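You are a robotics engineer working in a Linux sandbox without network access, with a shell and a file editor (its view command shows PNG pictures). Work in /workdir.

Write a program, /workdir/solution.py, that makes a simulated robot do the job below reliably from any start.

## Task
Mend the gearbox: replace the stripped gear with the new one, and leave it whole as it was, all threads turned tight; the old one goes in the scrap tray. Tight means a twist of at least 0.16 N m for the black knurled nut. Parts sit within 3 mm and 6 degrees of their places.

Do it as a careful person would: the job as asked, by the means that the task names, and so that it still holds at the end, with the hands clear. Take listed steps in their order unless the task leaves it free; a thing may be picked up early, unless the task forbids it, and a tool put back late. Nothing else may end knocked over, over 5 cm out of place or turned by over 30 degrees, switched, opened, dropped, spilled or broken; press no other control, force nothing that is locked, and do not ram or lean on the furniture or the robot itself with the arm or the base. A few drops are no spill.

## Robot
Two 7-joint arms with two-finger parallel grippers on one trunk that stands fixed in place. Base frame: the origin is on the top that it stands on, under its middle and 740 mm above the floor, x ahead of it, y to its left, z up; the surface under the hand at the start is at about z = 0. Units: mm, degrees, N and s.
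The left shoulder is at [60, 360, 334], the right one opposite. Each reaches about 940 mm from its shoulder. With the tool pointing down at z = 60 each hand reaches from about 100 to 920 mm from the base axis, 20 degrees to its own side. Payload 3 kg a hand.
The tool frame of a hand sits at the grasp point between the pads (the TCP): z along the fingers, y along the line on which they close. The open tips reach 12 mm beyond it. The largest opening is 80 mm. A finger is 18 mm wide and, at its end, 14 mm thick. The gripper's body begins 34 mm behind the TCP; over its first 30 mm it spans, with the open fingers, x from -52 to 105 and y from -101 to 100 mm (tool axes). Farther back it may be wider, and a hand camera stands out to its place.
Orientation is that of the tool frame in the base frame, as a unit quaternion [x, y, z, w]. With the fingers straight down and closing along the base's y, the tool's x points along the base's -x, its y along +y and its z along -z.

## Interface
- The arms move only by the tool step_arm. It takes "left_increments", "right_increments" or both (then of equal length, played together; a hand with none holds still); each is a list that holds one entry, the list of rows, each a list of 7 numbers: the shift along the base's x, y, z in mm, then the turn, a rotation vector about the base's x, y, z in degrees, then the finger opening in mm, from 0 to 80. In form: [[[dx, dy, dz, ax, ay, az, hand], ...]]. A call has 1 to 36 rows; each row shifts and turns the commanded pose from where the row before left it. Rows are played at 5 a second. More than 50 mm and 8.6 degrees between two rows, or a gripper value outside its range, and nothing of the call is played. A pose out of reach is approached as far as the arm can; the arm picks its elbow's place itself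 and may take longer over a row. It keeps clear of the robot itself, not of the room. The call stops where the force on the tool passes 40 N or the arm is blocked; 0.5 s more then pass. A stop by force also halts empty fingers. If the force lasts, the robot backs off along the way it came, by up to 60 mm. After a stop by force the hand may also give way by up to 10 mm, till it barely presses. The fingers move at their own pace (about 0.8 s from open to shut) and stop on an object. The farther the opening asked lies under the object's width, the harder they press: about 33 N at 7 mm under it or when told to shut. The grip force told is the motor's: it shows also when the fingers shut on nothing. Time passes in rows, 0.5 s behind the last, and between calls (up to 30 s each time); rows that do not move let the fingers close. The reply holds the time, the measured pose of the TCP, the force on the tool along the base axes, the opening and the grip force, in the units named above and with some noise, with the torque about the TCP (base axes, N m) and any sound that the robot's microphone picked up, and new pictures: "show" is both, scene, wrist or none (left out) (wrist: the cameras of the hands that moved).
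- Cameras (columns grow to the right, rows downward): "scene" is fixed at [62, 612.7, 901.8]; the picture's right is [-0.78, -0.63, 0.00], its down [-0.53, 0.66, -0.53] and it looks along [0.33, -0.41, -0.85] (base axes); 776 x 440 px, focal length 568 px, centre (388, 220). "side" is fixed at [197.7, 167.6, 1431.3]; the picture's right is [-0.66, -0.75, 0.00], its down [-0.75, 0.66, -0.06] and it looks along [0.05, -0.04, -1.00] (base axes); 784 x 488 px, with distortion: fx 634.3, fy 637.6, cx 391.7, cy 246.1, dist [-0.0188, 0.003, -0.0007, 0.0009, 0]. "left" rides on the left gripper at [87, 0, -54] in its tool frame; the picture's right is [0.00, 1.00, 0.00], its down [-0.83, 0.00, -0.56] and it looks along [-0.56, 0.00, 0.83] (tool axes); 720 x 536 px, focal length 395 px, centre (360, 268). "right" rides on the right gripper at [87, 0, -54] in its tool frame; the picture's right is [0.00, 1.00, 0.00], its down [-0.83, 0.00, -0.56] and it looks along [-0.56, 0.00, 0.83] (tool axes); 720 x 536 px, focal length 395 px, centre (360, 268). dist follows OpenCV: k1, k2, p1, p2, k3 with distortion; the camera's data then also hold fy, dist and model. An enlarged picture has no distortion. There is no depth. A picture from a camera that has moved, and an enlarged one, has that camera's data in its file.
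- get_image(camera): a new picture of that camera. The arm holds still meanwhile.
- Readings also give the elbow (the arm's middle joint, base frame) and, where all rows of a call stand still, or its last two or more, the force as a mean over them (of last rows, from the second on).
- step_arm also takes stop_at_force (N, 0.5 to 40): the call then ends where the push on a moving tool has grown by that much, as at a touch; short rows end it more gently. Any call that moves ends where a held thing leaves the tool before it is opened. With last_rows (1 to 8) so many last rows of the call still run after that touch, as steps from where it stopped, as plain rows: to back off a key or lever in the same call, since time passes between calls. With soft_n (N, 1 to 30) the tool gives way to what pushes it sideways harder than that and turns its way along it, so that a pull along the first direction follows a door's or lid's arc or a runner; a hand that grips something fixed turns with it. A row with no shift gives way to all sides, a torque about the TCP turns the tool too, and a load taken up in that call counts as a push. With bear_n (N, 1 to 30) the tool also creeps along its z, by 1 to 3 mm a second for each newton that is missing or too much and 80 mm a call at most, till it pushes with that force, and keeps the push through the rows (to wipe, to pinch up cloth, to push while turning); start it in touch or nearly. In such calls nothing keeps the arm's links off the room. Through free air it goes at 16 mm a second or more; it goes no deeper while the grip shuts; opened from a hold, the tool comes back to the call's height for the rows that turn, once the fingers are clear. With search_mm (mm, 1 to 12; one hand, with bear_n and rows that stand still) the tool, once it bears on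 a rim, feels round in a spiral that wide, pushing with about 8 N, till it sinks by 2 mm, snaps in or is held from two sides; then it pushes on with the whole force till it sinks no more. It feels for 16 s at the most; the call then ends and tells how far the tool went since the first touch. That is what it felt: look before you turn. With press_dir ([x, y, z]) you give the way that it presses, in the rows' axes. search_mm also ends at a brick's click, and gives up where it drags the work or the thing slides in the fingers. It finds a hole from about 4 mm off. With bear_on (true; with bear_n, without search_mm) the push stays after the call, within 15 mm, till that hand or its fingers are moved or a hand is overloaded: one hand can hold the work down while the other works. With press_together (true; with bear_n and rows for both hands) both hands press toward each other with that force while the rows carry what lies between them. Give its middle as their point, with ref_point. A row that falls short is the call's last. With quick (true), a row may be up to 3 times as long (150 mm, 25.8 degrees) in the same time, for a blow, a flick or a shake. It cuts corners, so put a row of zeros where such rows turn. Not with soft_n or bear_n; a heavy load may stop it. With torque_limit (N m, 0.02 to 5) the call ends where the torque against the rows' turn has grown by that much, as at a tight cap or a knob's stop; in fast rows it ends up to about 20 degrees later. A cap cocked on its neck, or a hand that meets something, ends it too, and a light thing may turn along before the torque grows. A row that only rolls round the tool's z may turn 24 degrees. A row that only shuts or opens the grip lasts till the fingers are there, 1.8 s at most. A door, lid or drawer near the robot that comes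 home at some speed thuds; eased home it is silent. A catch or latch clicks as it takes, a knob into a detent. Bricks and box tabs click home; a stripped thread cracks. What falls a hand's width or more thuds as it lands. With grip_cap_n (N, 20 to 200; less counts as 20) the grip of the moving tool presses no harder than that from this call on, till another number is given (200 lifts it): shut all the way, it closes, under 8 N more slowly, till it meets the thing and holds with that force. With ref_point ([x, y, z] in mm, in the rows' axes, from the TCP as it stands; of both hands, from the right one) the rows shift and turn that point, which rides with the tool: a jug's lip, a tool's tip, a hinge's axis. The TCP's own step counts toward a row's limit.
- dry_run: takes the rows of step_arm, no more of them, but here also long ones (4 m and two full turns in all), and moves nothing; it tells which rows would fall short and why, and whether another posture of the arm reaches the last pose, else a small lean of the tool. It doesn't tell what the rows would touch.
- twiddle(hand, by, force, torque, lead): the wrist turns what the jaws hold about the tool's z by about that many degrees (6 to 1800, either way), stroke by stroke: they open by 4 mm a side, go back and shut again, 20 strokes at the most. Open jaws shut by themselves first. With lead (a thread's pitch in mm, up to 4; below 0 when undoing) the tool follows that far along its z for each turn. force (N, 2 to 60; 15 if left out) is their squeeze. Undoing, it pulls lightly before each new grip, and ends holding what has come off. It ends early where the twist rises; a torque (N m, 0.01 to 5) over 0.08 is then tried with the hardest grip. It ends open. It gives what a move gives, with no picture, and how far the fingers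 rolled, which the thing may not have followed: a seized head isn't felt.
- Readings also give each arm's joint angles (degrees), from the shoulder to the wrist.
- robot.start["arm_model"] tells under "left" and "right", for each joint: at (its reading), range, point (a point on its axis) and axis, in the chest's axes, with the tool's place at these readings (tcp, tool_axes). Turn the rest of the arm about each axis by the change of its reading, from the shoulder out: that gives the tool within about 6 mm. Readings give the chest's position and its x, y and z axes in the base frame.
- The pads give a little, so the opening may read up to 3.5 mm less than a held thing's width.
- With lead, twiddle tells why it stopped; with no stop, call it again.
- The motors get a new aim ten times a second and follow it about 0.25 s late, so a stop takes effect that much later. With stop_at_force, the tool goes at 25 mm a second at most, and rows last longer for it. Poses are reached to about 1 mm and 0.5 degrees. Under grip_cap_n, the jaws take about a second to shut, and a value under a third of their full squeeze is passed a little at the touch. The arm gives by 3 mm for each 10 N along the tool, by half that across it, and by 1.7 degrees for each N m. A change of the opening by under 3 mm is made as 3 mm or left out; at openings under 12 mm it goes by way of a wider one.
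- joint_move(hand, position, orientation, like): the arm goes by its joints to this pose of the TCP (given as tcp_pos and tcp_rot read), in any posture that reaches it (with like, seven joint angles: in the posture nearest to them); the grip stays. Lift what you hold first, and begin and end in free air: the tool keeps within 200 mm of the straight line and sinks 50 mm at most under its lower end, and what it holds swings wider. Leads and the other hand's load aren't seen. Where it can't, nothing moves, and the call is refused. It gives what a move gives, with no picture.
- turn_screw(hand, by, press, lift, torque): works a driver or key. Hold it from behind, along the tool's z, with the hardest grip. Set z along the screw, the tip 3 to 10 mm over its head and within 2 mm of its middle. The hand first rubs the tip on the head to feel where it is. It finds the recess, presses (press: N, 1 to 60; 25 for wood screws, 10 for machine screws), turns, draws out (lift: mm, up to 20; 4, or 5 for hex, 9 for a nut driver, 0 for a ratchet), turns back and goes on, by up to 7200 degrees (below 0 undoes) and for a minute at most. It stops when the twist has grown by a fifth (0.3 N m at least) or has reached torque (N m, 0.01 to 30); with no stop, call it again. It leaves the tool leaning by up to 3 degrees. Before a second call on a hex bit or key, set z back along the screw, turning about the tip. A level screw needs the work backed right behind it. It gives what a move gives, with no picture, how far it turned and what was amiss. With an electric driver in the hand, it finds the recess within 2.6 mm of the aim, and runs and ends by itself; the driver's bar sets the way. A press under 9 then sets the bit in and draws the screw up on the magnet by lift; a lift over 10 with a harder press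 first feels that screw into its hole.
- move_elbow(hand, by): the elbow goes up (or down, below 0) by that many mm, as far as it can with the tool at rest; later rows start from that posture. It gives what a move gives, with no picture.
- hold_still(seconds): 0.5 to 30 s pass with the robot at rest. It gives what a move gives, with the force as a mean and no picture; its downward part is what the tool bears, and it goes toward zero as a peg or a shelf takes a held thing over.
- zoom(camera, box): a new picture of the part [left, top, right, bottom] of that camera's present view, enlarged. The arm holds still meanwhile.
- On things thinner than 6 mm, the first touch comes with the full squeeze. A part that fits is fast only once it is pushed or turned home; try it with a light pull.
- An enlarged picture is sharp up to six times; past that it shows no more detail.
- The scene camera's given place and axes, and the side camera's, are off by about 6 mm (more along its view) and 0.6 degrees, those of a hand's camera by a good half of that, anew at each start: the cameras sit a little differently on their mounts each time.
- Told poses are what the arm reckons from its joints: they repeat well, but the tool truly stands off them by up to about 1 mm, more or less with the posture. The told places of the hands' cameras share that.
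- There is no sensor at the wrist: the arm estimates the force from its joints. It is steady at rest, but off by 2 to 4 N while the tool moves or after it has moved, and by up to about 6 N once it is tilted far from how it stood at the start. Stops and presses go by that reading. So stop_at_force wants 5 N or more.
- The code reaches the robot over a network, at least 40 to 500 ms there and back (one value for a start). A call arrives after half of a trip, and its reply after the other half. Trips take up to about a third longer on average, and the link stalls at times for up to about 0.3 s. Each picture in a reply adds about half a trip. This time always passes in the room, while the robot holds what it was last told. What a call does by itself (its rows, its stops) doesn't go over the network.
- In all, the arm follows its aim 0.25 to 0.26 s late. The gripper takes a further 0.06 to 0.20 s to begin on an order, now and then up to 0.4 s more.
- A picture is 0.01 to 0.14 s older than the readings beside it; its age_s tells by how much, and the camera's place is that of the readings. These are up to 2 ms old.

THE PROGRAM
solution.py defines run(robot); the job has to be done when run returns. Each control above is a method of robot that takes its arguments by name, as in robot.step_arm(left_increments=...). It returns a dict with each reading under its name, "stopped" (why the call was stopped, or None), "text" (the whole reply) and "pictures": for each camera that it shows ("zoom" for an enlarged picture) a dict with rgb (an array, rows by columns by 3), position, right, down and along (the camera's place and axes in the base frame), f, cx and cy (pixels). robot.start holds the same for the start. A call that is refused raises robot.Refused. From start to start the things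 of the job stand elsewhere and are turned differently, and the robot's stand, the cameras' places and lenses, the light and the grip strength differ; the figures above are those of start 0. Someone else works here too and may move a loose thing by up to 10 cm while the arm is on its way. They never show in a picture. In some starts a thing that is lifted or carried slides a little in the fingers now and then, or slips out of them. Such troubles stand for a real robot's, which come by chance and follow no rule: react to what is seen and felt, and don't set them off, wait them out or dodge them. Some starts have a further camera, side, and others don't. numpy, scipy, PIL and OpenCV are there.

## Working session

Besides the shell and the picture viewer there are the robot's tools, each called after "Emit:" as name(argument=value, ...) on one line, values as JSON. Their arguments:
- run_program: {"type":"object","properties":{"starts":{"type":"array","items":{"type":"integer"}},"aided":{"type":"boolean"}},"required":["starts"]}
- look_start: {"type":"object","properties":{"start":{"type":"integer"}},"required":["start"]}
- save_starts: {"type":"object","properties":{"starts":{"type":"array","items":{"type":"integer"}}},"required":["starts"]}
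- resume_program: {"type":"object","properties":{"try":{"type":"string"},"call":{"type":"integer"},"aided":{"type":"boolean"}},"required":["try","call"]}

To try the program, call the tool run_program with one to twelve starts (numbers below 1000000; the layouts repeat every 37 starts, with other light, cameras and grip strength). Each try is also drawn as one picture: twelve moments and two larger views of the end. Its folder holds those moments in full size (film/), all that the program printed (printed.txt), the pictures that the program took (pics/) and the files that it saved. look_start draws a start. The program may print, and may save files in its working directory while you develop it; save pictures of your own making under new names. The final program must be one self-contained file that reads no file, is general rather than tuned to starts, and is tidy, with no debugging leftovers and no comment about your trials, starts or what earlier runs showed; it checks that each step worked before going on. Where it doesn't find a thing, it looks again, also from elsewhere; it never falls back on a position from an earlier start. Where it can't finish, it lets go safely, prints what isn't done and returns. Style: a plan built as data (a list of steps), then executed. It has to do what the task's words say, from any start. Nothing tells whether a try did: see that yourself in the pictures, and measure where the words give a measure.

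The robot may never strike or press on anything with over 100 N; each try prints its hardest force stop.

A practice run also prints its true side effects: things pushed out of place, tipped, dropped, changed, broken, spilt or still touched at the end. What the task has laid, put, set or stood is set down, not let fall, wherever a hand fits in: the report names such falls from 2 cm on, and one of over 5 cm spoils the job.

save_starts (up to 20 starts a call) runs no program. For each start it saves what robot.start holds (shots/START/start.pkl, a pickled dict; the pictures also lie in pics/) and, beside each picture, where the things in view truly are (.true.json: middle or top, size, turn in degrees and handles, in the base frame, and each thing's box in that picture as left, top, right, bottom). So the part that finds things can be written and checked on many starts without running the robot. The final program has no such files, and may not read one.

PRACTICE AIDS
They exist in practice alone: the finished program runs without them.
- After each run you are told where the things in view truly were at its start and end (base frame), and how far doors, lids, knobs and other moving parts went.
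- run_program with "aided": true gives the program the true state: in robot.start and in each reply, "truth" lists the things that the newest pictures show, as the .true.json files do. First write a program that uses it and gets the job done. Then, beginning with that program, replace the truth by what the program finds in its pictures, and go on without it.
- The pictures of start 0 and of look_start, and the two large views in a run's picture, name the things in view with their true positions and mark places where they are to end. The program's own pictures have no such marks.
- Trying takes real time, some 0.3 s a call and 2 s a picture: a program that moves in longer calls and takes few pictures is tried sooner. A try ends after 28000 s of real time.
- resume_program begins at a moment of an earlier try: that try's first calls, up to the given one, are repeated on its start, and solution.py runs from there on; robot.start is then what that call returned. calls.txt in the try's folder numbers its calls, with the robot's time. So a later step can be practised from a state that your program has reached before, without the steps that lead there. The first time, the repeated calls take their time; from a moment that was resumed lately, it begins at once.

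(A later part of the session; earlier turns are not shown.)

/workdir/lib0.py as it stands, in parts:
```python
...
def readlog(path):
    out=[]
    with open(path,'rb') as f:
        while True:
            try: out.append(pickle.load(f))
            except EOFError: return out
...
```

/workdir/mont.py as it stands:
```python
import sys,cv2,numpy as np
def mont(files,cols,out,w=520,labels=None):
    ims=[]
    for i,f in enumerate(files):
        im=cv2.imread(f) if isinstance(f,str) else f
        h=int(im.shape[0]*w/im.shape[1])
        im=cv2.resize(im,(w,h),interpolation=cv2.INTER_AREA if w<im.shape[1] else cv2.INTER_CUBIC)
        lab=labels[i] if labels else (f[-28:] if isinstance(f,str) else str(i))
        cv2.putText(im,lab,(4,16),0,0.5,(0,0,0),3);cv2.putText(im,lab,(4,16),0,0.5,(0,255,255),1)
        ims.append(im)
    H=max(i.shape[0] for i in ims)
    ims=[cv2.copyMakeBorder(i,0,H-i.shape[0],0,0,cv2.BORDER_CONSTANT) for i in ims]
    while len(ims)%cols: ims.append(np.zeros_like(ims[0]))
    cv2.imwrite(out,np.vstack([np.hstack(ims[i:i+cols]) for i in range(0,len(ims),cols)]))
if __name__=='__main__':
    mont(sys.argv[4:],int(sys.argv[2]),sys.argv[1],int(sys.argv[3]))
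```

Emit:
run_program(starts=[1,4,6], aided=true)

```text
start 1: the program ran to its end; ended at 51 s after 29 calls; force stops 0; side effects: none; picture: runs/020_start1/film.png
truly, at the start (base frame, mm): gearbox frame middle [308.0, 27.0, 72.0], turned -106.0 degrees; blue gear middle [321.0, 70.0, 85.0], turned -106.0 degrees; new gear middle [228.0, 283.0, 21.0], turned -112.0 degrees; green gear middle [304.0, 13.0, 103.0], turned -106.0 degrees; yellow output gear middle [296.0, -16.0, 119.0], turned -106.0 degrees; clear gear cover middle [308.0, 27.0, 120.0], turned -106.0 degrees; black knurled nut middle [332.0, 107.0, 132.0], turned -106.0 degrees; black knurled nut middle [285.0, -53.0, 132.0], turned -106.0 degrees; stripped gear middle [313.0, 41.0, 94.0], turned -106.0 degrees; scrap top [403.0, -270.0, 16.0], turned -90.0 degrees; gearbox repair leaflet middle [595.0, 18.0, 133.0], turned -91.0 degrees; scrap tray middle [403.0, -270.0, 25.0], turned -90.0 degrees; teal t-shirt middle [323.0, 527.0, 45.0], its own corners (two of the hem, then the upper outer ends) [[333.0, 521.0, 55.0], [339.0, 612.0, 1.0], [344.0, 543.0, 1.0], [203.0, 565.0, 1.0]], the middle of its top edge [288.0, 543.0, 4.0], 13% lying open; gearbox repair kit board middle [337.0, 24.0, 6.0], turned -90.0 degrees
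truly, at the end (base frame, mm): gearbox frame middle [309.0, 31.0, 72.0], turned -107.0 degrees; blue gear middle [322.0, 74.0, 85.0], turned -107.0 degrees; new gear middle [228.0, 283.0, 21.0], turned -112.0 degrees; green gear middle [305.0, 16.0, 103.0], turned -106.0 degrees; yellow output gear middle [296.0, -13.0, 119.0], turned -106.0 degrees; clear gear cover middle [309.0, 31.0, 120.0], turned -107.0 degrees; black knurled nut middle [333.0, 110.0, 132.0], turned -141.0 degrees; black knurled nut middle [285.0, -49.0, 132.0], turned -107.0 degrees; stripped gear middle [313.0, 45.0, 94.0], turned -107.0 degrees; scrap top [403.0, -271.0, 16.0], turned -90.0 degrees; gearbox repair kit board middle [337.0, 24.0, 6.0], turned -90.0 degrees; gearbox repair leaflet middle [595.0, 18.0, 133.0], turned -91.0 degrees; teal t-shirt middle [323.0, 527.0, 45.0], its own corners (two of the hem, then the upper outer ends) [[333.0, 521.0, 55.0], [339.0, 612.0, 1.0], [344.0, 543.0, 1.0], [203.0, 565.0, 1.0]], the middle of its top edge [288.0, 543.0, 4.0], 13% lying open; scrap tray middle [403.0, -271.0, 25.0], turned -90.0 degrees
t=4.9 p=[329.8   0.1 429.5] d=[-0.2  0.1 -0.5] ypr=[ 0.   14.82  0.  ] F=[-0.5, -1.4, -0.9] M=[0.03, -0.02, 0.2] op=80.0 gf=0.0 stop= 
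[4] jm 2.7s like [ 60.   7.   0. 127.   0.  45.  -0.] got [60.9, 7.1, -1.1, 127.4, 0.1, 45.6, -0.4] t=7.6 p=[331.6 107.1 219.6] d=[-0.4  0.1 -0.4] ypr=[60.1   0.1   0.06] F=[-1.1, 0.4, 0.8] M=[-0.09, -0.12, 0.22] op=80.0 gf=0.1 stop= 
     T gearbox frame [308.0, 27.0, 72.0] -106.0 0; black knurled nut [332.0, 107.0, 132.0] -106.0 0; black knurled nut [285.0, -53.0, 132.0] -106.0 0;
[10] twiddle {'by': 360, 'lead': 1, 'force': 20, 'torque': 0.2} t=31.7 p=[332.4 107.9 138.7] d=[0. 0. 0.] ypr=[101.77   0.     0.  ] F=[-1.0, -0.4, 0.0] M=[0.02, -0.27, 0.16] op=41.0 gf=0.0 stop=the twist at the wrist rose to the torque asked for fingers rolled: 111.0 | strokes: 3 | stopped: the twist at the wrist rose to the torque asked for
     T gearbox frame [308.0, 28.0, 72.0] -106.0 0; black knurled nut [331.0, 108.0, 132.0] -123.0 0; black knurled nut [285.0, -52.0, 132.0] -106.0 0;
-6 yaw -5.7 [0.0, -0.42, 0.3] [-1.4, -0.6, -0.8] 
-12 yaw -11.6 [0.09, -0.18, 0.41] [-1.4, -0.9, -0.3] 
     T gearbox frame [308.0, 29.0, 72.0] -106.0 0; black knurled nut [332.0, 108.0, 132.0] -134.0 0; black knurled nut [285.0, -51.0, 132.0] -106.0 0;
-18 yaw -17.3 [-0.02, -0.14, 0.47] [0.5, 2.0, 0.7] 
-24 yaw -23.8 [-0.02, -0.03, 0.32] [-1.2, 4.3, -0.1] 
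     T gearbox frame [309.0, 29.0, 72.0] -106.0 0; black knurled nut [332.0, 109.0, 132.0] -140.0 0; black knurled nut [285.0, -50.0, 132.0] -106.0 0;
-30 yaw -29.7 [-0.16, -0.41, 0.2] [-0.3, 2.2, -1.2] 
-36 yaw -35.8 [0.08, 0.02, 0.07] [-1.6, -1.0, -0.7] 
     T gearbox frame [309.0, 30.0, 72.0] -106.0 0; black knurled nut [332.0, 109.0, 132.0] -140.0 0; black knurled nut [285.0, -50.0, 132.0] -106.0 0;
-42 yaw -41.6 [-0.15, -0.15, 0.3] [-0.2, 0.8, -0.8] 
-48 yaw -47.7 [-0.15, -0.16, 0.51] [-1.8, 2.9, -0.2] 
     T gearbox frame [309.0, 30.0, 72.0] -106.0 0; black knurled nut [332.0, 110.0, 132.0] -140.0 0; black knurled nut [285.0, -50.0, 132.0] -106.0 0;
-54 yaw -53.6 [0.13, -0.21, 0.6] [-4.0, 1.9, -1.2] 
-60 yaw -59.6 [-0.22, -0.37, 0.34] [-4.5, 2.3, 0.6] 
     T gearbox frame [309.0, 30.0, 72.0] -107.0 0; black knurled nut [333.0, 110.0, 132.0] -141.0 0; black knurled nut [285.0, -49.0, 132.0] -107.0 0;
     T gearbox frame [309.0, 31.0, 72.0] -107.0 0; black knurled nut [333.0, 110.0, 132.0] -141.0 0; black knurled nut [285.0, -49.0, 132.0] -107.0 0;
real 153.45988297462463 Sun Dec 27 20:15:54 2026

start 4: the program ran to its end; ended at 53 s after 29 calls; force stops 0; side effects: none; picture: runs/020_start4/film.png
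truly, at the start (base frame, mm): gearbox frame middle [332.0, 46.0, 72.0], turned -85.0 degrees; blue gear middle [329.0, 90.0, 85.0], turned -85.0 degrees; new gear middle [222.0, 41.0, 21.0], turned 137.0 degrees; green gear middle [334.0, 31.0, 103.0], turned -85.0 degrees; yellow output gear middle [336.0, 1.0, 119.0], turned -85.0 degrees; clear gear cover middle [332.0, 46.0, 120.0], turned -85.0 degrees; black knurled nut middle [325.0, 128.0, 132.0], turned -85.0 degrees; black knurled nut middle [339.0, -37.0, 132.0], turned -85.0 degrees; stripped gear middle [331.0, 61.0, 94.0], turned -85.0 degrees; scrap top [409.0, -284.0, 16.0], turned -90.0 degrees; gearbox repair leaflet middle [610.0, 8.0, 133.0], turned -90.0 degrees; scrap tray middle [409.0, -284.0, 25.0], turned -90.0 degrees; gearbox repair kit board middle [346.0, 12.0, 6.0], turned -90.0 degrees
truly, at the end (base frame, mm): gearbox frame middle [331.0, 49.0, 72.0], turned -86.0 degrees; blue gear middle [328.0, 94.0, 85.0], turned -85.0 degrees; new gear middle [222.0, 41.0, 21.0], turned 137.0 degrees; green gear middle [332.0, 35.0, 103.0], turned -85.0 degrees; yellow output gear middle [335.0, 5.0, 119.0], turned -85.0 degrees; clear gear cover middle [331.0, 49.0, 120.0], turned -86.0 degrees; black knurled nut middle [325.0, 132.0, 132.0], turned -120.0 degrees; black knurled nut middle [338.0, -33.0, 132.0], turned -85.0 degrees; stripped gear middle [330.0, 64.0, 94.0], turned -85.0 degrees; scrap top [409.0, -284.0, 16.0], turned -90.0 degrees; gearbox repair kit board middle [346.0, 11.0, 6.0], turned -90.0 degrees; gearbox repair leaflet middle [610.0, 8.0, 133.0], turned -90.0 degrees; teal t-shirt middle [323.0, 527.0, 45.0], its own corners (two of the hem, then the upper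 outer ends) [[333.0, 521.0, 55.0], [339.0, 612.0, 1.0], [344.0, 543.0, 1.0], [203.0, 565.0, 1.0]], the middle of its top edge [288.0, 543.0, 4.0], 13% lying open; scrap tray middle [409.0, -284.0, 25.0], turned -90.0 degrees
dir/runs/020_start4 0.3 Sun Dec 27 20:13:21 2026
[2] jm 4.8s like [ 48. -14.   0. 118.  11.  86.  46.] got [46.2, -13.8, 1.9, 118.1, 11.4, 85.9, 46.1] t=4.8 p=[329.4   0.7 429.9] d=[-0.6  0.7 -0.1] ypr=[ 0.1  14.82 -0.1 ] F=[0.7, -0.6, -0.8] M=[-0.13, 0.11, -0.11] op=79.9 gf=0.1 stop= 
[4] jm 2.4s like [ 61.   9.   0. 124.  -0.  46.   2.] got [61.1, 9.4, 0.4, 124.3, 0.1, 46.4, 1.4] t=7.2 p=[324.3 128.1 219.2] d=[-0.7  0.1 -0.8] ypr=[60.    0.14  0.21] F=[0.7, -0.2, 0.5] M=[0.09, -0.02, -0.09] op=79.9 gf=0.0 stop= 
     T gearbox frame [332.0, 46.0, 72.0] -85.0 0; black knurled nut [325.0, 128.0, 132.0] -85.0 0; black knurled nut [339.0, -37.0, 132.0] -85.0 0;
[10] twiddle {'by': 360, 'lead': 1, 'force': 20, 'torque': 0.3} t=36.4 p=[325.5 129.  139.3] d=[0. 0. 0.] ypr=[-20.04   0.11  -0.02] F=[-1.2, -0.1, -1.0] M=[-0.1, -0.35, -0.24] op=41.4 gf=0.1 stop= fingers rolled: 360.0 | strokes: 3
     T gearbox frame [332.0, 47.0, 72.0] -86.0 0; black knurled nut [326.0, 130.0, 132.0] -113.0 0; black knurled nut [338.0, -36.0, 132.0] -86.0 0;
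-6 yaw -5.4 [0.14, 0.06, 0.01] [2.6, 5.1, 1.1] 
-12 yaw -11.8 [0.13, -0.03, -0.02] [1.3, 3.0, 1.4] 
     T gearbox frame [332.0, 48.0, 72.0] -86.0 0; black knurled nut [325.0, 130.0, 132.0] -113.0 0; black knurled nut [338.0, -35.0, 132.0] -86.0 0;
-18 yaw -17.7 [0.02, -0.24, 0.06] [0.7, 3.4, 0.5] 
-24 yaw -23.1 [-0.1, 0.05, 0.14] [1.3, 3.8, 0.7] 
     T gearbox frame [332.0, 48.0, 72.0] -85.0 0; black knurled nut [325.0, 131.0, 132.0] -116.0 0; black knurled nut [338.0, -35.0, 132.0] -85.0 0;
-30 yaw -29.1 [0.02, 0.04, 0.18] [2.6, 3.6, 0.5] 
-36 yaw -35.5 [-0.05, 0.02, 0.12] [1.4, 3.5, 1.8] 
     T gearbox frame [331.0, 48.0, 72.0] -86.0 0; black knurled nut [325.0, 131.0, 132.0] -119.0 0; black knurled nut [338.0, -34.0, 132.0] -86.0 0;
-42 yaw -41.7 [0.14, -0.17, 0.05] [1.3, 1.9, 3.6] 
-48 yaw -47.9 [0.08, 0.14, 0.02] [4.8, -0.4, 1.6] 
     T gearbox frame [331.0, 49.0, 72.0] -86.0 0; black knurled nut [325.0, 131.0, 132.0] -119.0 0; black knurled nut [338.0, -34.0, 132.0] -86.0 0;
-54 yaw -53.7 [0.14, -0.2, 0.01] [0.3, -0.4, 2.0] 
-60 yaw -59.4 [0.0, -0.08, 0.32] [-2.4, -2.2, 4.6] 
     T gearbox frame [331.0, 49.0, 72.0] -85.0 0; black knurled nut [325.0, 132.0, 132.0] -120.0 0; black knurled nut [338.0, -34.0, 132.0] -85.0 0;
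     T gearbox frame [331.0, 49.0, 72.0] -86.0 0; black knurled nut [325.0, 132.0, 132.0] -120.0 0; black knurled nut [338.0, -33.0, 132.0] -85.0 0;
real 162.55626463890076 Sun Dec 27 20:16:03 2026

start 6: the program ran to its end; ended at 43 s after 29 calls; force stops 0; side effects: none; picture: runs/020_start6/film.png
truly, at the start (base frame, mm): gearbox frame middle [367.0, 56.0, 72.0], turned -81.0 degrees; blue gear middle [360.0, 101.0, 85.0], turned -81.0 degrees; new gear middle [253.0, 254.0, 21.0], turned 40.0 degrees; green gear middle [369.0, 41.0, 103.0], turned -81.0 degrees; yellow output gear middle [374.0, 12.0, 119.0], turned -81.0 degrees; clear gear cover middle [367.0, 56.0, 120.0], turned -81.0 degrees; black knurled nut middle [354.0, 138.0, 132.0], turned -81.0 degrees; black knurled nut middle [380.0, -26.0, 132.0], turned -81.0 degrees; stripped gear middle [365.0, 71.0, 94.0], turned -81.0 degrees; scrap top [418.0, -267.0, 16.0], turned -88.0 degrees; gearbox repair leaflet middle [609.0, 30.0, 133.0], turned -90.0 degrees; teal t-shirt middle [323.0, 527.0, 45.0], its own corners (two of the hem, then the upper outer ends) [[333.0, 521.0, 55.0], [339.0, 612.0, 1.0], [344.0, 543.0, 1.0], [203.0, 565.0, 1.0]], the middle of its top edge [288.0, 543.0, 4.0], 13% lying open; scrap tray middle [418.0, -267.0, 25.0], turned -88.0 degrees; gearbox repair kit board middle [344.0, 26.0, 6.0], turned -88.0 degrees
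truly, at the end (base frame, mm): gearbox frame middle [366.0, 59.0, 72.0], turned -81.0 degrees; blue gear middle [359.0, 103.0, 85.0], turned -81.0 degrees; new gear middle [253.0, 254.0, 21.0], turned 40.0 degrees; green gear middle [368.0, 44.0, 103.0], turned -81.0 degrees; yellow output gear middle [373.0, 15.0, 119.0], turned -81.0 degrees; clear gear cover middle [366.0, 59.0, 120.0], turned -81.0 degrees; black knurled nut middle [354.0, 141.0, 132.0], turned -117.0 degrees; black knurled nut middle [379.0, -23.0, 132.0], turned -81.0 degrees; stripped gear middle [364.0, 74.0, 94.0], turned -81.0 degrees; scrap top [418.0, -267.0, 16.0], turned -88.0 degrees; gearbox repair kit board middle [344.0, 26.0, 6.0], turned -88.0 degrees; gearbox repair leaflet middle [609.0, 30.0, 133.0], turned -90.0 degrees; teal t-shirt middle [323.0, 527.0, 45.0], its own corners (two of the hem, then the upper outer ends) [[333.0, 521.0, 55.0], [339.0, 612.0, 1.0], [344.0, 543.0, 1.0], [203.0, 565.0, 1.0]], the middle of its top edge [288.0, 543.0, 4.0], 13% lying open; scrap tray middle [418.0, -267.0, 25.0], turned -88.0 degrees
[46.4, -14.0, 1.6, 118.4, 11.4, 85.6, 45.9] t=3.9 p=[329.5  -0.1 429.8] d=[-0.5 -0.1 -0.2] ypr=[ 0.27 14.7   0.27] F=[1.3, -0.4, -1.7] M=[0.15, 0.18, 0.09] op=79.9 gf=0.1 stop= 
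[4] jm 1.9s like [ 59.  13.   0. 119.   0.  48.  -1.] got [57.9, 13.0, 1.7, 119.0, -0.6, 48.2, -0.2] t=5.8 p=[354.2 138.7 219.9] d=[ 0.2  0.7 -0.1] ypr=[60.1   0.31 -0.08] F=[0.6, -1.0, -0.3] M=[0.08, 0.08, 0.05] op=79.9 gf=0.1 stop= 
     T gearbox frame [367.0, 56.0, 72.0] -81.0 0; black knurled nut [354.0, 138.0, 132.0] -81.0 0; black knurled nut [380.0, -26.0, 132.0] -81.0 0;
[10] twiddle {'by': 360, 'lead': 1, 'force': 20, 'torque': 0.45} t=30.7 p=[354.5 139.5 138.7] d=[0. 0. 0.] ypr=[-9.4  0.   0. ] F=[-0.4, 0.4, -1.3] M=[-0.06, 0.02, 0.03] op=40.8 gf=0.1 stop=the twist at the wrist rose to the torque asked for fingers rolled: 159.0 | strokes: 3 | stopped: the twist at the wrist rose to the torque asked for
     T gearbox frame [367.0, 57.0, 72.0] -81.0 0; black knurled nut [354.0, 139.0, 132.0] -113.0 0; black knurled nut [380.0, -25.0, 132.0] -81.0 0;
-6 yaw -5.2 [0.18, -0.14, 0.44] [-1.0, -0.7, 1.6] 
-12 yaw -11.4 [0.05, 0.0, 0.38] [0.5, 4.6, 0.3] 
     T gearbox frame [367.0, 58.0, 72.0] -81.0 0; black knurled nut [354.0, 140.0, 132.0] -116.0 0; black knurled nut [379.0, -24.0, 132.0] -81.0 0;
-18 yaw -17.5 [-0.18, 0.15, 0.17] [1.5, 6.6, 0.4] 
-24 yaw -23.7 [0.09, 0.11, 0.04] [3.6, 4.7, 0.2] 
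     T gearbox frame [367.0, 58.0, 72.0] -81.0 0; black knurled nut [354.0, 140.0, 132.0] -116.0 0; black knurled nut [379.0, -24.0, 132.0] -81.0 0;
-30 yaw -29.9 [-0.2, 0.02, -0.01] [-0.2, 4.4, 1.5] 
-36 yaw -35.1 [-0.18, 0.21, 0.35] [1.1, 4.6, 0.5] 
     T gearbox frame [367.0, 58.0, 72.0] -81.0 0; black knurled nut [354.0, 140.0, 132.0] -117.0 0; black knurled nut [379.0, -24.0, 132.0] -81.0 0;
-42 yaw -41.3 [0.1, -0.2, 0.28] [1.5, 5.3, -0.1] 
-48 yaw -47.5 [-0.1, 0.22, 0.32] [3.5, 4.4, -0.7] 
     T gearbox frame [366.0, 58.0, 72.0] -81.0 0; black knurled nut [354.0, 140.0, 132.0] -117.0 0; black knurled nut [379.0, -24.0, 132.0] -81.0 0;
-54 yaw -53.7 [-0.06, 0.2, -0.04] [4.6, 3.7, 0.7] 
-60 yaw -59.7 [-0.07, 0.12, 0.05] [0.2, 0.4, 0.9] 
     T gearbox frame [366.0, 59.0, 72.0] -81.0 0; black knurled nut [354.0, 141.0, 132.0] -117.0 0; black knurled nut [379.0, -23.0, 132.0] -81.0 0;
     T gearbox frame [366.0, 59.0, 72.0] -81.0 0; black knurled nut [354.0, 141.0, 132.0] -117.0 0; black knurled nut [379.0, -23.0, 132.0] -81.0 0;
real 130.40058970451355 Sun Dec 27 20:15:27 2026
```

```bash
cd /workdir; for d in runs/02[012]*; do cat $d/printed.txt | cut -c1-330 | sed 's/black knurled //g;s/gearbox //g'; done
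```

```text
/workdir/runs/020_start1 0.2 Sun Dec 27 20:13:20 2026
[2] jm 4.9s like [ 48. -14.   0. 118.  11.  86.  46.] got [46.3, -13.9, 1.8, 118.2, 11.4, 85.7, 46.2] t=4.9 p=[329.8   0.1 429.5] d=[-0.2  0.1 -0.5] ypr=[ 0.   14.82  0.  ] F=[-0.5, -1.4, -0.9] M=[0.03, -0.02, 0.2] op=80.0 gf=0.0 stop= 
[4] jm 2.7s like [ 60.   7.   0. 127.   0.  45.  -0.] got [60.9, 7.1, -1.1, 127.4, 0.1, 45.6, -0.4] t=7.6 p=[331.6 107.1 219.6] d=[-0.4  0.1 -0.4] ypr=[60.1   0.1   0.06] F=[-1.1, 0.4, 0.8] M=[-0.09, -0.12, 0.22] op=80.0 gf=0.1 stop= 
     T frame [308.0, 27.0, 72.0] -106.0 0; nut [332.0, 107.0, 132.0] -106.0 0; nut [285.0, -53.0, 132.0] -106.0 0;
[10] twiddle {'by': 360, 'lead': 1, 'force': 20, 'torque': 0.2} t=31.7 p=[332.4 107.9 138.7] d=[0. 0. 0.] ypr=[101.77   0.     0.  ] F=[-1.0, -0.4, 0.0] M=[0.02, -0.27, 0.16] op=41.0 gf=0.0 stop=the twist at the wrist rose to the torque asked for fingers rolled: 111.0 | strokes: 3 | stopped: the twist at the wrist rose to the to
     T frame [308.0, 28.0, 72.0] -106.0 0; nut [331.0, 108.0, 132.0] -123.0 0; nut [285.0, -52.0, 132.0] -106.0 0;
-6 yaw -5.7 [0.0, -0.42, 0.3] [-1.4, -0.6, -0.8] 
-12 yaw -11.6 [0.09, -0.18, 0.41] [-1.4, -0.9, -0.3] 
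     T frame [308.0, 29.0, 72.0] -106.0 0; nut [332.0, 108.0, 132.0] -134.0 0; nut [285.0, -51.0, 132.0] -106.0 0;
-18 yaw -17.3 [-0.02, -0.14, 0.47] [0.5, 2.0, 0.7] 
-24 yaw -23.8 [-0.02, -0.03, 0.32] [-1.2, 4.3, -0.1] 
     T frame [309.0, 29.0, 72.0] -106.0 0; nut [332.0, 109.0, 132.0] -140.0 0; nut [285.0, -50.0, 132.0] -106.0 0;
-30 yaw -29.7 [-0.16, -0.41, 0.2] [-0.3, 2.2, -1.2] 
-36 yaw -35.8 [0.08, 0.02, 0.07] [-1.6, -1.0, -0.7] 
     T frame [309.0, 30.0, 72.0] -106.0 0; nut [332.0, 109.0, 132.0] -140.0 0; nut [285.0, -50.0, 132.0] -106.0 0;
-42 yaw -41.6 [-0.15, -0.15, 0.3] [-0.2, 0.8, -0.8] 
-48 yaw -47.7 [-0.15, -0.16, 0.51] [-1.8, 2.9, -0.2] 
     T frame [309.0, 30.0, 72.0] -106.0 0; nut [332.0, 110.0, 132.0] -140.0 0; nut [285.0, -50.0, 132.0] -106.0 0;
-54 yaw -53.6 [0.13, -0.21, 0.6] [-4.0, 1.9, -1.2] 
-60 yaw -59.6 [-0.22, -0.37, 0.34] [-4.5, 2.3, 0.6] 
     T frame [309.0, 30.0, 72.0] -107.0 0; nut [333.0, 110.0, 132.0] -141.0 0; nut [285.0, -49.0, 132.0] -107.0 0;
     T frame [309.0, 31.0, 72.0] -107.0 0; nut [333.0, 110.0, 132.0] -141.0 0; nut [285.0, -49.0, 132.0] -107.0 0;
real 153.45988297462463 Sun Dec 27 20:15:54 2026
/workdir/runs/020_start4 0.3 Sun Dec 27 20:13:21 2026
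[2] jm 4.8s like [ 48. -14.   0. 118.  11.  86.  46.] got [46.2, -13.8, 1.9, 118.1, 11.4, 85.9, 46.1] t=4.8 p=[329.4   0.7 429.9] d=[-0.6  0.7 -0.1] ypr=[ 0.1  14.82 -0.1 ] F=[0.7, -0.6, -0.8] M=[-0.13, 0.11, -0.11] op=79.9 gf=0.1 stop= 
[4] jm 2.4s like [ 61.   9.   0. 124.  -0.  46.   2.] got [61.1, 9.4, 0.4, 124.3, 0.1, 46.4, 1.4] t=7.2 p=[324.3 128.1 219.2] d=[-0.7  0.1 -0.8] ypr=[60.    0.14  0.21] F=[0.7, -0.2, 0.5] M=[0.09, -0.02, -0.09] op=79.9 gf=0.0 stop= 
     T frame [332.0, 46.0, 72.0] -85.0 0; nut [325.0, 128.0, 132.0] -85.0 0; nut [339.0, -37.0, 132.0] -85.0 0;
[10] twiddle {'by': 360, 'lead': 1, 'force': 20, 'torque': 0.3} t=36.4 p=[325.5 129.  139.3] d=[0. 0. 0.] ypr=[-20.04   0.11  -0.02] F=[-1.2, -0.1, -1.0] M=[-0.1, -0.35, -0.24] op=41.4 gf=0.1 stop= fingers rolled: 360.0 | strokes: 3
     T frame [332.0, 47.0, 72.0] -86.0 0; nut [326.0, 130.0, 132.0] -113.0 0; nut [338.0, -36.0, 132.0] -86.0 0;
-6 yaw -5.4 [0.14, 0.06, 0.01] [2.6, 5.1, 1.1] 
-12 yaw -11.8 [0.13, -0.03, -0.02] [1.3, 3.0, 1.4] 
     T frame [332.0, 48.0, 72.0] -86.0 0; nut [325.0, 130.0, 132.0] -113.0 0; nut [338.0, -35.0, 132.0] -86.0 0;
-18 yaw -17.7 [0.02, -0.24, 0.06] [0.7, 3.4, 0.5] 
-24 yaw -23.1 [-0.1, 0.05, 0.14] [1.3, 3.8, 0.7] 
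     T frame [332.0, 48.0, 72.0] -85.0 0; nut [325.0, 131.0, 132.0] -116.0 0; nut [338.0, -35.0, 132.0] -85.0 0;
-30 yaw -29.1 [0.02, 0.04, 0.18] [2.6, 3.6, 0.5] 
-36 yaw -35.5 [-0.05, 0.02, 0.12] [1.4, 3.5, 1.8] 
     T frame [331.0, 48.0, 72.0] -86.0 0; nut [325.0, 131.0, 132.0] -119.0 0; nut [338.0, -34.0, 132.0] -86.0 0;
-42 yaw -41.7 [0.14, -0.17, 0.05] [1.3, 1.9, 3.6] 
-48 yaw -47.9 [0.08, 0.14, 0.02] [4.8, -0.4, 1.6] 
     T frame [331.0, 49.0, 72.0] -86.0 0; nut [325.0, 131.0, 132.0] -119.0 0; nut [338.0, -34.0, 132.0] -86.0 0;
-54 yaw -53.7 [0.14, -0.2, 0.01] [0.3, -0.4, 2.0] 
-60 yaw -59.4 [0.0, -0.08, 0.32] [-2.4, -2.2, 4.6] 
     T frame [331.0, 49.0, 72.0] -85.0 0; nut [325.0, 132.0, 132.0] -120.0 0; nut [338.0, -34.0, 132.0] -85.0 0;
     T frame [331.0, 49.0, 72.0] -86.0 0; nut [325.0, 132.0, 132.0] -120.0 0; nut [338.0, -33.0, 132.0] -85.0 0;
real 162.55626463890076 Sun Dec 27 20:16:03 2026
/workdir/runs/020_start6 0.45 Sun Dec 27 20:13:17 2026
[2] jm 3.9s like [ 48. -14.   0. 118.  11.  86.  46.] got [46.4, -14.0, 1.6, 118.4, 11.4, 85.6, 45.9] t=3.9 p=[329.5  -0.1 429.8] d=[-0.5 -0.1 -0.2] ypr=[ 0.27 14.7   0.27] F=[1.3, -0.4, -1.7] M=[0.15, 0.18, 0.09] op=79.9 gf=0.1 stop= 
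[4] jm 1.9s like [ 59.  13.   0. 119.   0.  48.  -1.] got [57.9, 13.0, 1.7, 119.0, -0.6, 48.2, -0.2] t=5.8 p=[354.2 138.7 219.9] d=[ 0.2  0.7 -0.1] ypr=[60.1   0.31 -0.08] F=[0.6, -1.0, -0.3] M=[0.08, 0.08, 0.05] op=79.9 gf=0.1 stop= 
     T frame [367.0, 56.0, 72.0] -81.0 0; nut [354.0, 138.0, 132.0] -81.0 0; nut [380.0, -26.0, 132.0] -81.0 0;
[10] twiddle {'by': 360, 'lead': 1, 'force': 20, 'torque': 0.45} t=30.7 p=[354.5 139.5 138.7] d=[0. 0. 0.] ypr=[-9.4  0.   0. ] F=[-0.4, 0.4, -1.3] M=[-0.06, 0.02, 0.03] op=40.8 gf=0.1 stop=the twist at the wrist rose to the torque asked for fingers rolled: 159.0 | strokes: 3 | stopped: the twist at the wrist rose to the torque 
     T frame [367.0, 57.0, 72.0] -81.0 0; nut [354.0, 139.0, 132.0] -113.0 0; nut [380.0, -25.0, 132.0] -81.0 0;
-6 yaw -5.2 [0.18, -0.14, 0.44] [-1.0, -0.7, 1.6] 
-12 yaw -11.4 [0.05, 0.0, 0.38] [0.5, 4.6, 0.3] 
     T frame [367.0, 58.0, 72.0] -81.0 0; nut [354.0, 140.0, 132.0] -116.0 0; nut [379.0, -24.0, 132.0] -81.0 0;
-18 yaw -17.5 [-0.18, 0.15, 0.17] [1.5, 6.6, 0.4] 
-24 yaw -23.7 [0.09, 0.11, 0.04] [3.6, 4.7, 0.2] 
     T frame [367.0, 58.0, 72.0] -81.0 0; nut [354.0, 140.0, 132.0] -116.0 0; nut [379.0, -24.0, 132.0] -81.0 0;
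-30 yaw -29.9 [-0.2, 0.02, -0.01] [-0.2, 4.4, 1.5] 
-36 yaw -35.1 [-0.18, 0.21, 0.35] [1.1, 4.6, 0.5] 
     T frame [367.0, 58.0, 72.0] -81.0 0; nut [354.0, 140.0, 132.0] -117.0 0; nut [379.0, -24.0, 132.0] -81.0 0;
-42 yaw -41.3 [0.1, -0.2, 0.28] [1.5, 5.3, -0.1] 
-48 yaw -47.5 [-0.1, 0.22, 0.32] [3.5, 4.4, -0.7] 
     T frame [366.0, 58.0, 72.0] -81.0 0; nut [354.0, 140.0, 132.0] -117.0 0; nut [379.0, -24.0, 132.0] -81.0 0;
-54 yaw -53.7 [-0.06, 0.2, -0.04] [4.6, 3.7, 0.7] 
-60 yaw -59.7 [-0.07, 0.12, 0.05] [0.2, 0.4, 0.9] 
     T frame [366.0, 59.0, 72.0] -81.0 0; nut [354.0, 141.0, 132.0] -117.0 0; nut [379.0, -23.0, 132.0] -81.0 0;
     T frame [366.0, 59.0, 72.0] -81.0 0; nut [354.0, 141.0, 132.0] -117.0 0; nut [379.0, -23.0, 132.0] -81.0 0;
real 130.40058970451355 Sun Dec 27 20:15:27 2026
```

```bash
cd /workdir
python3 - <<'E'
from lib0 import *
import cv2
from PIL import Image
L=readlog('runs/010_start1/log.pkl')
ims=[]
for i,(n,kw,r) in enumerate(L[:12]):
    for k,p in r.get('pictures',{}).items():
        if i>0: print(i,k,p['position'],p['f'],p['cx'],p['cy'],p['rgb'].shape,p.keys() if i==2 else '');ims.append(p['rgb'])
W=np.zeros((536*3,720*3,3),np.uint8)
for i,m in enumerate(ims[:9]):W[i//3*536:i//3*536+536,i%3*720:i%3*720+720]=m
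Image.fromarray(W).save('v/a.png')
E
```

```text
2 right [260.2   0.4 503.2] 395.3 360.0 268.0 (536, 720, 3) dict_keys(['position', 'right', 'down', 'along', 'f', 'cx', 'cy', 'age_s', 'rgb'])
3 right [224.2  51.2 283.1] 395.3 360.0 268.0 (536, 720, 3) 
4 right [225.2  51.5 242.4] 395.3 360.0 268.0 (536, 720, 3) 
5 right [285.  -55.9 242.1] 395.3 360.0 268.0 (536, 720, 3) 
6 right [284.9 -56.2 282.2] 395.3 360.0 268.0 (536, 720, 3) 
7 right [391.8   3.8 282.9] 395.3 360.0 268.0 (536, 720, 3) 
8 right [391.6   3.6 242.7] 395.3 360.0 268.0 (536, 720, 3) 
9 right [359.   97.2 242.3] 395.3 360.0 268.0 (536, 720, 3) 
```

View /workdir/v/a.png

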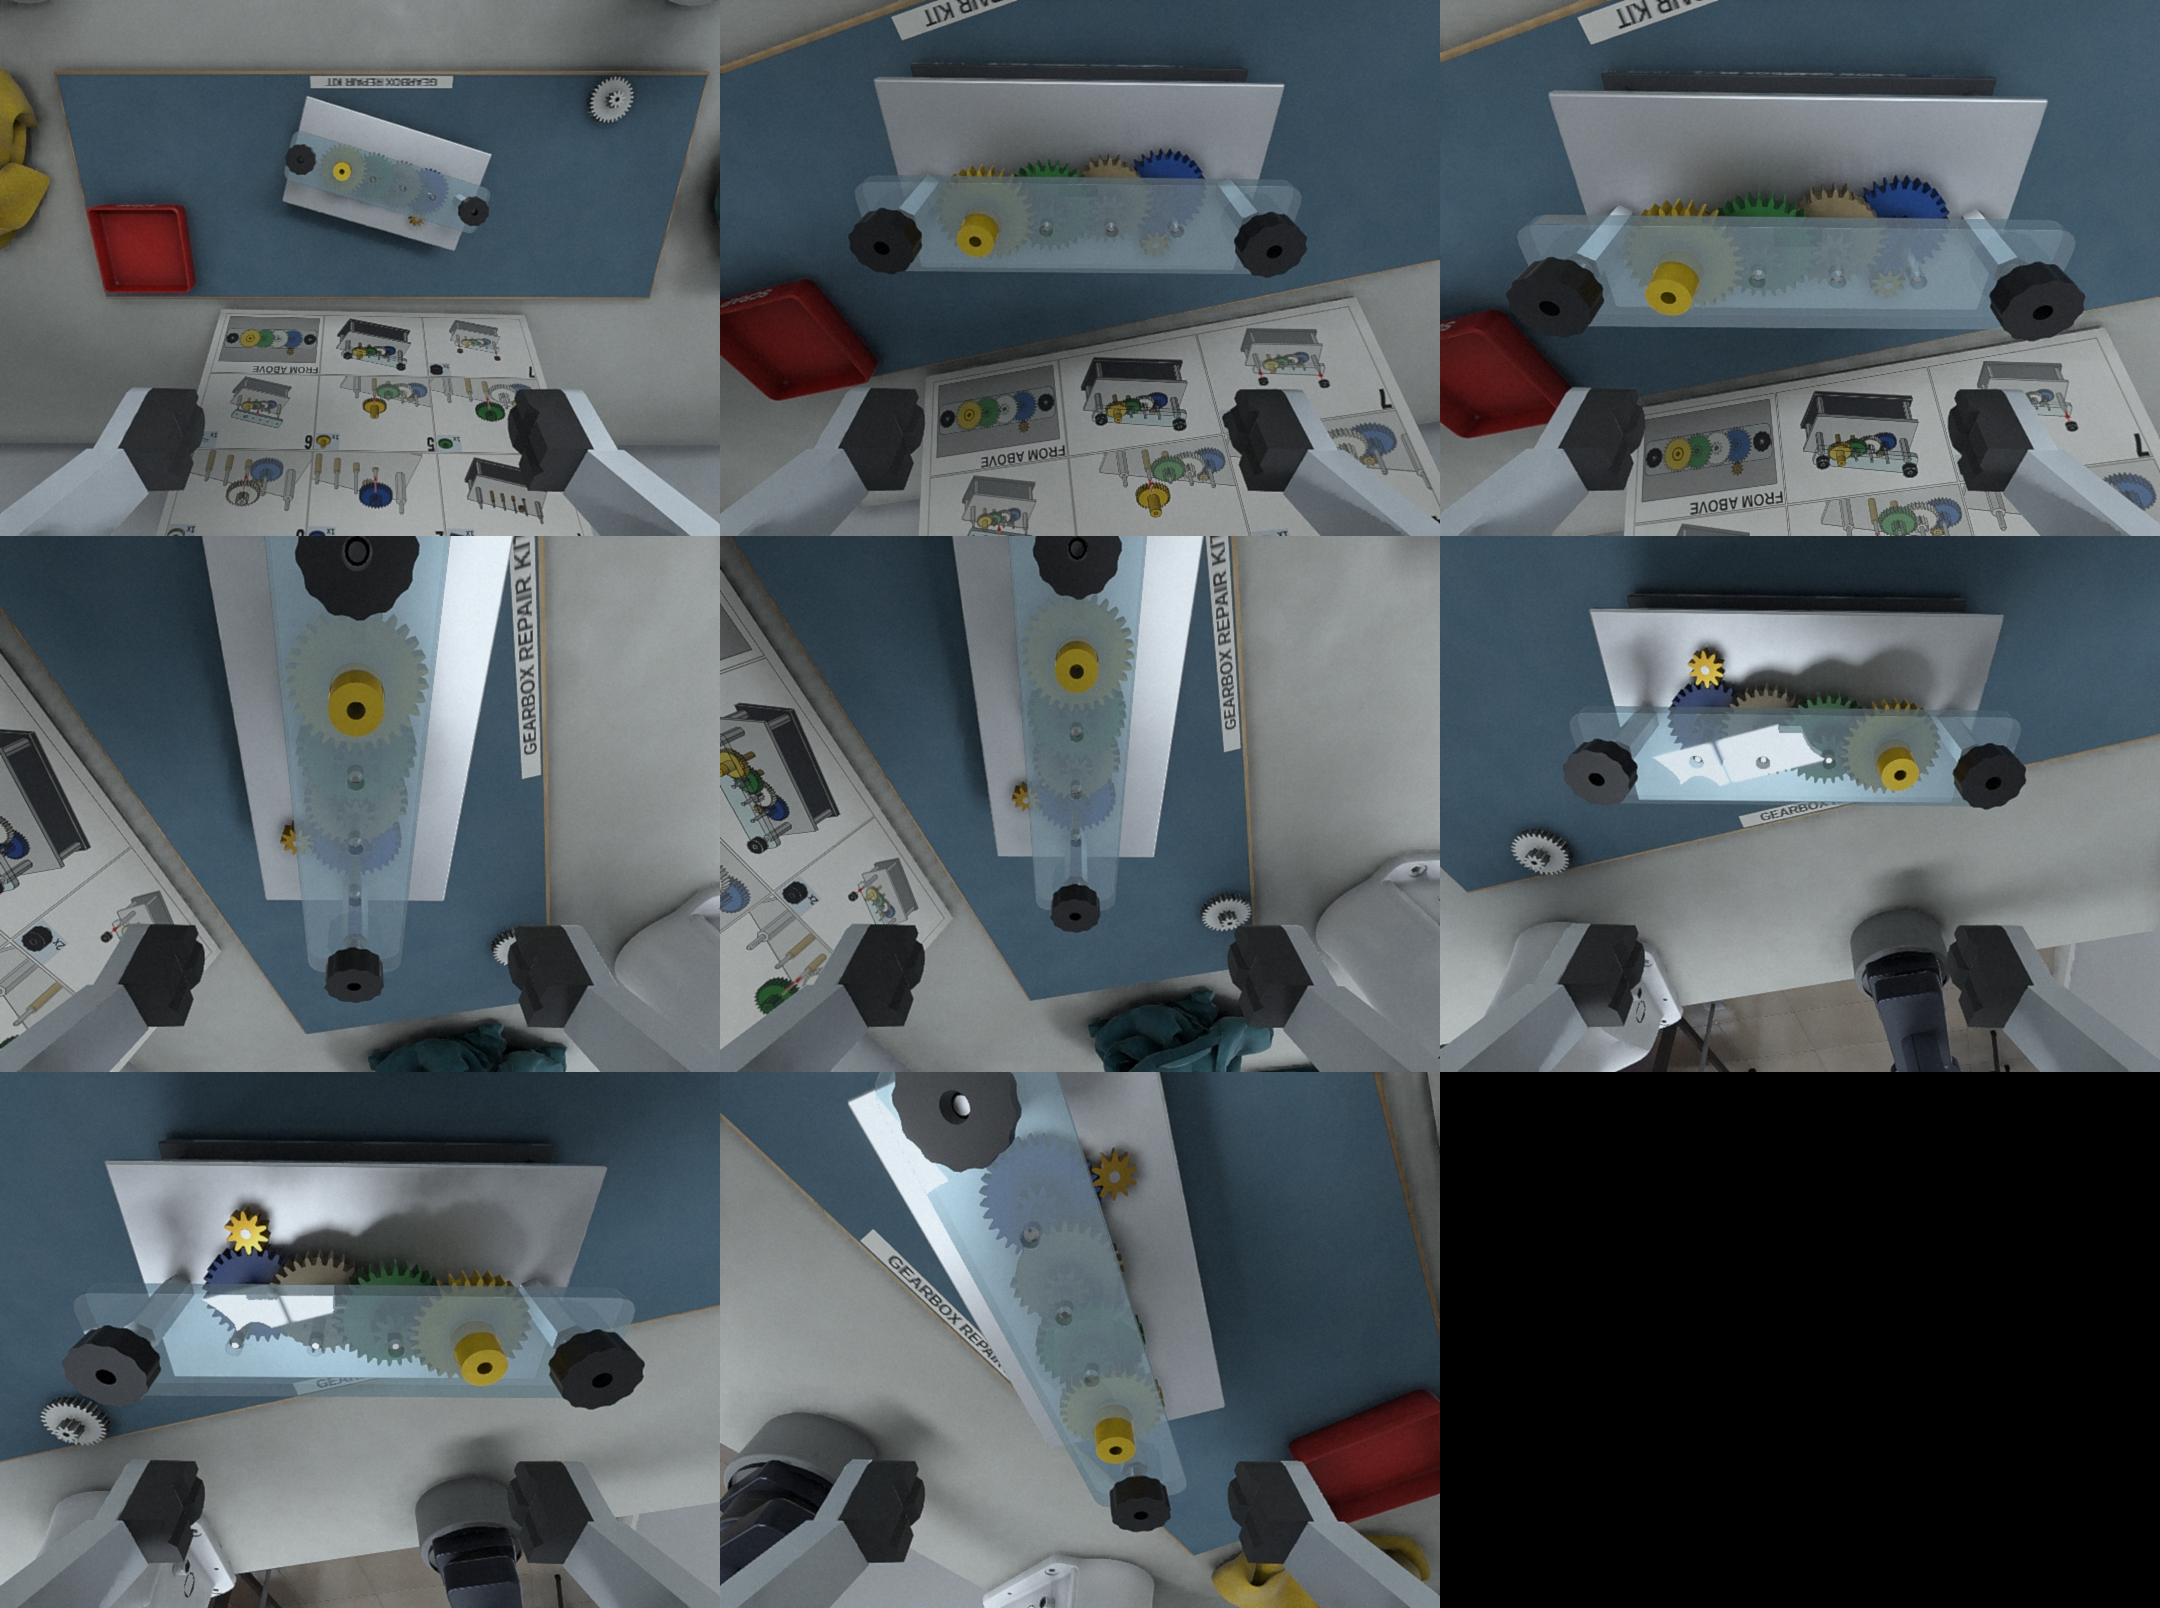

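```bash
cd /workdir; ls shots/0/pics shots/5/pics; python3 mont.py v/a.png 3 660 $(for s in 0 2 3 5 8 11 13 16 19 24 26 33; do ls shots/$s/pics/*scene.png; done)
```

```text
shots/0/pics:
000_left.json
000_left.png
000_left.true.json
000_right.json
000_right.png
000_right.true.json
000_scene.json
000_scene.png
000_scene.true.json
000_side.json
000_side.png
000_side.true.json

shots/5/pics:
000_left.json
000_left.png
000_left.true.json
000_right.json
000_right.png
000_right.true.json
000_scene.json
000_scene.png
000_scene.true.json
000_side.json
000_side.png
000_side.true.json
```

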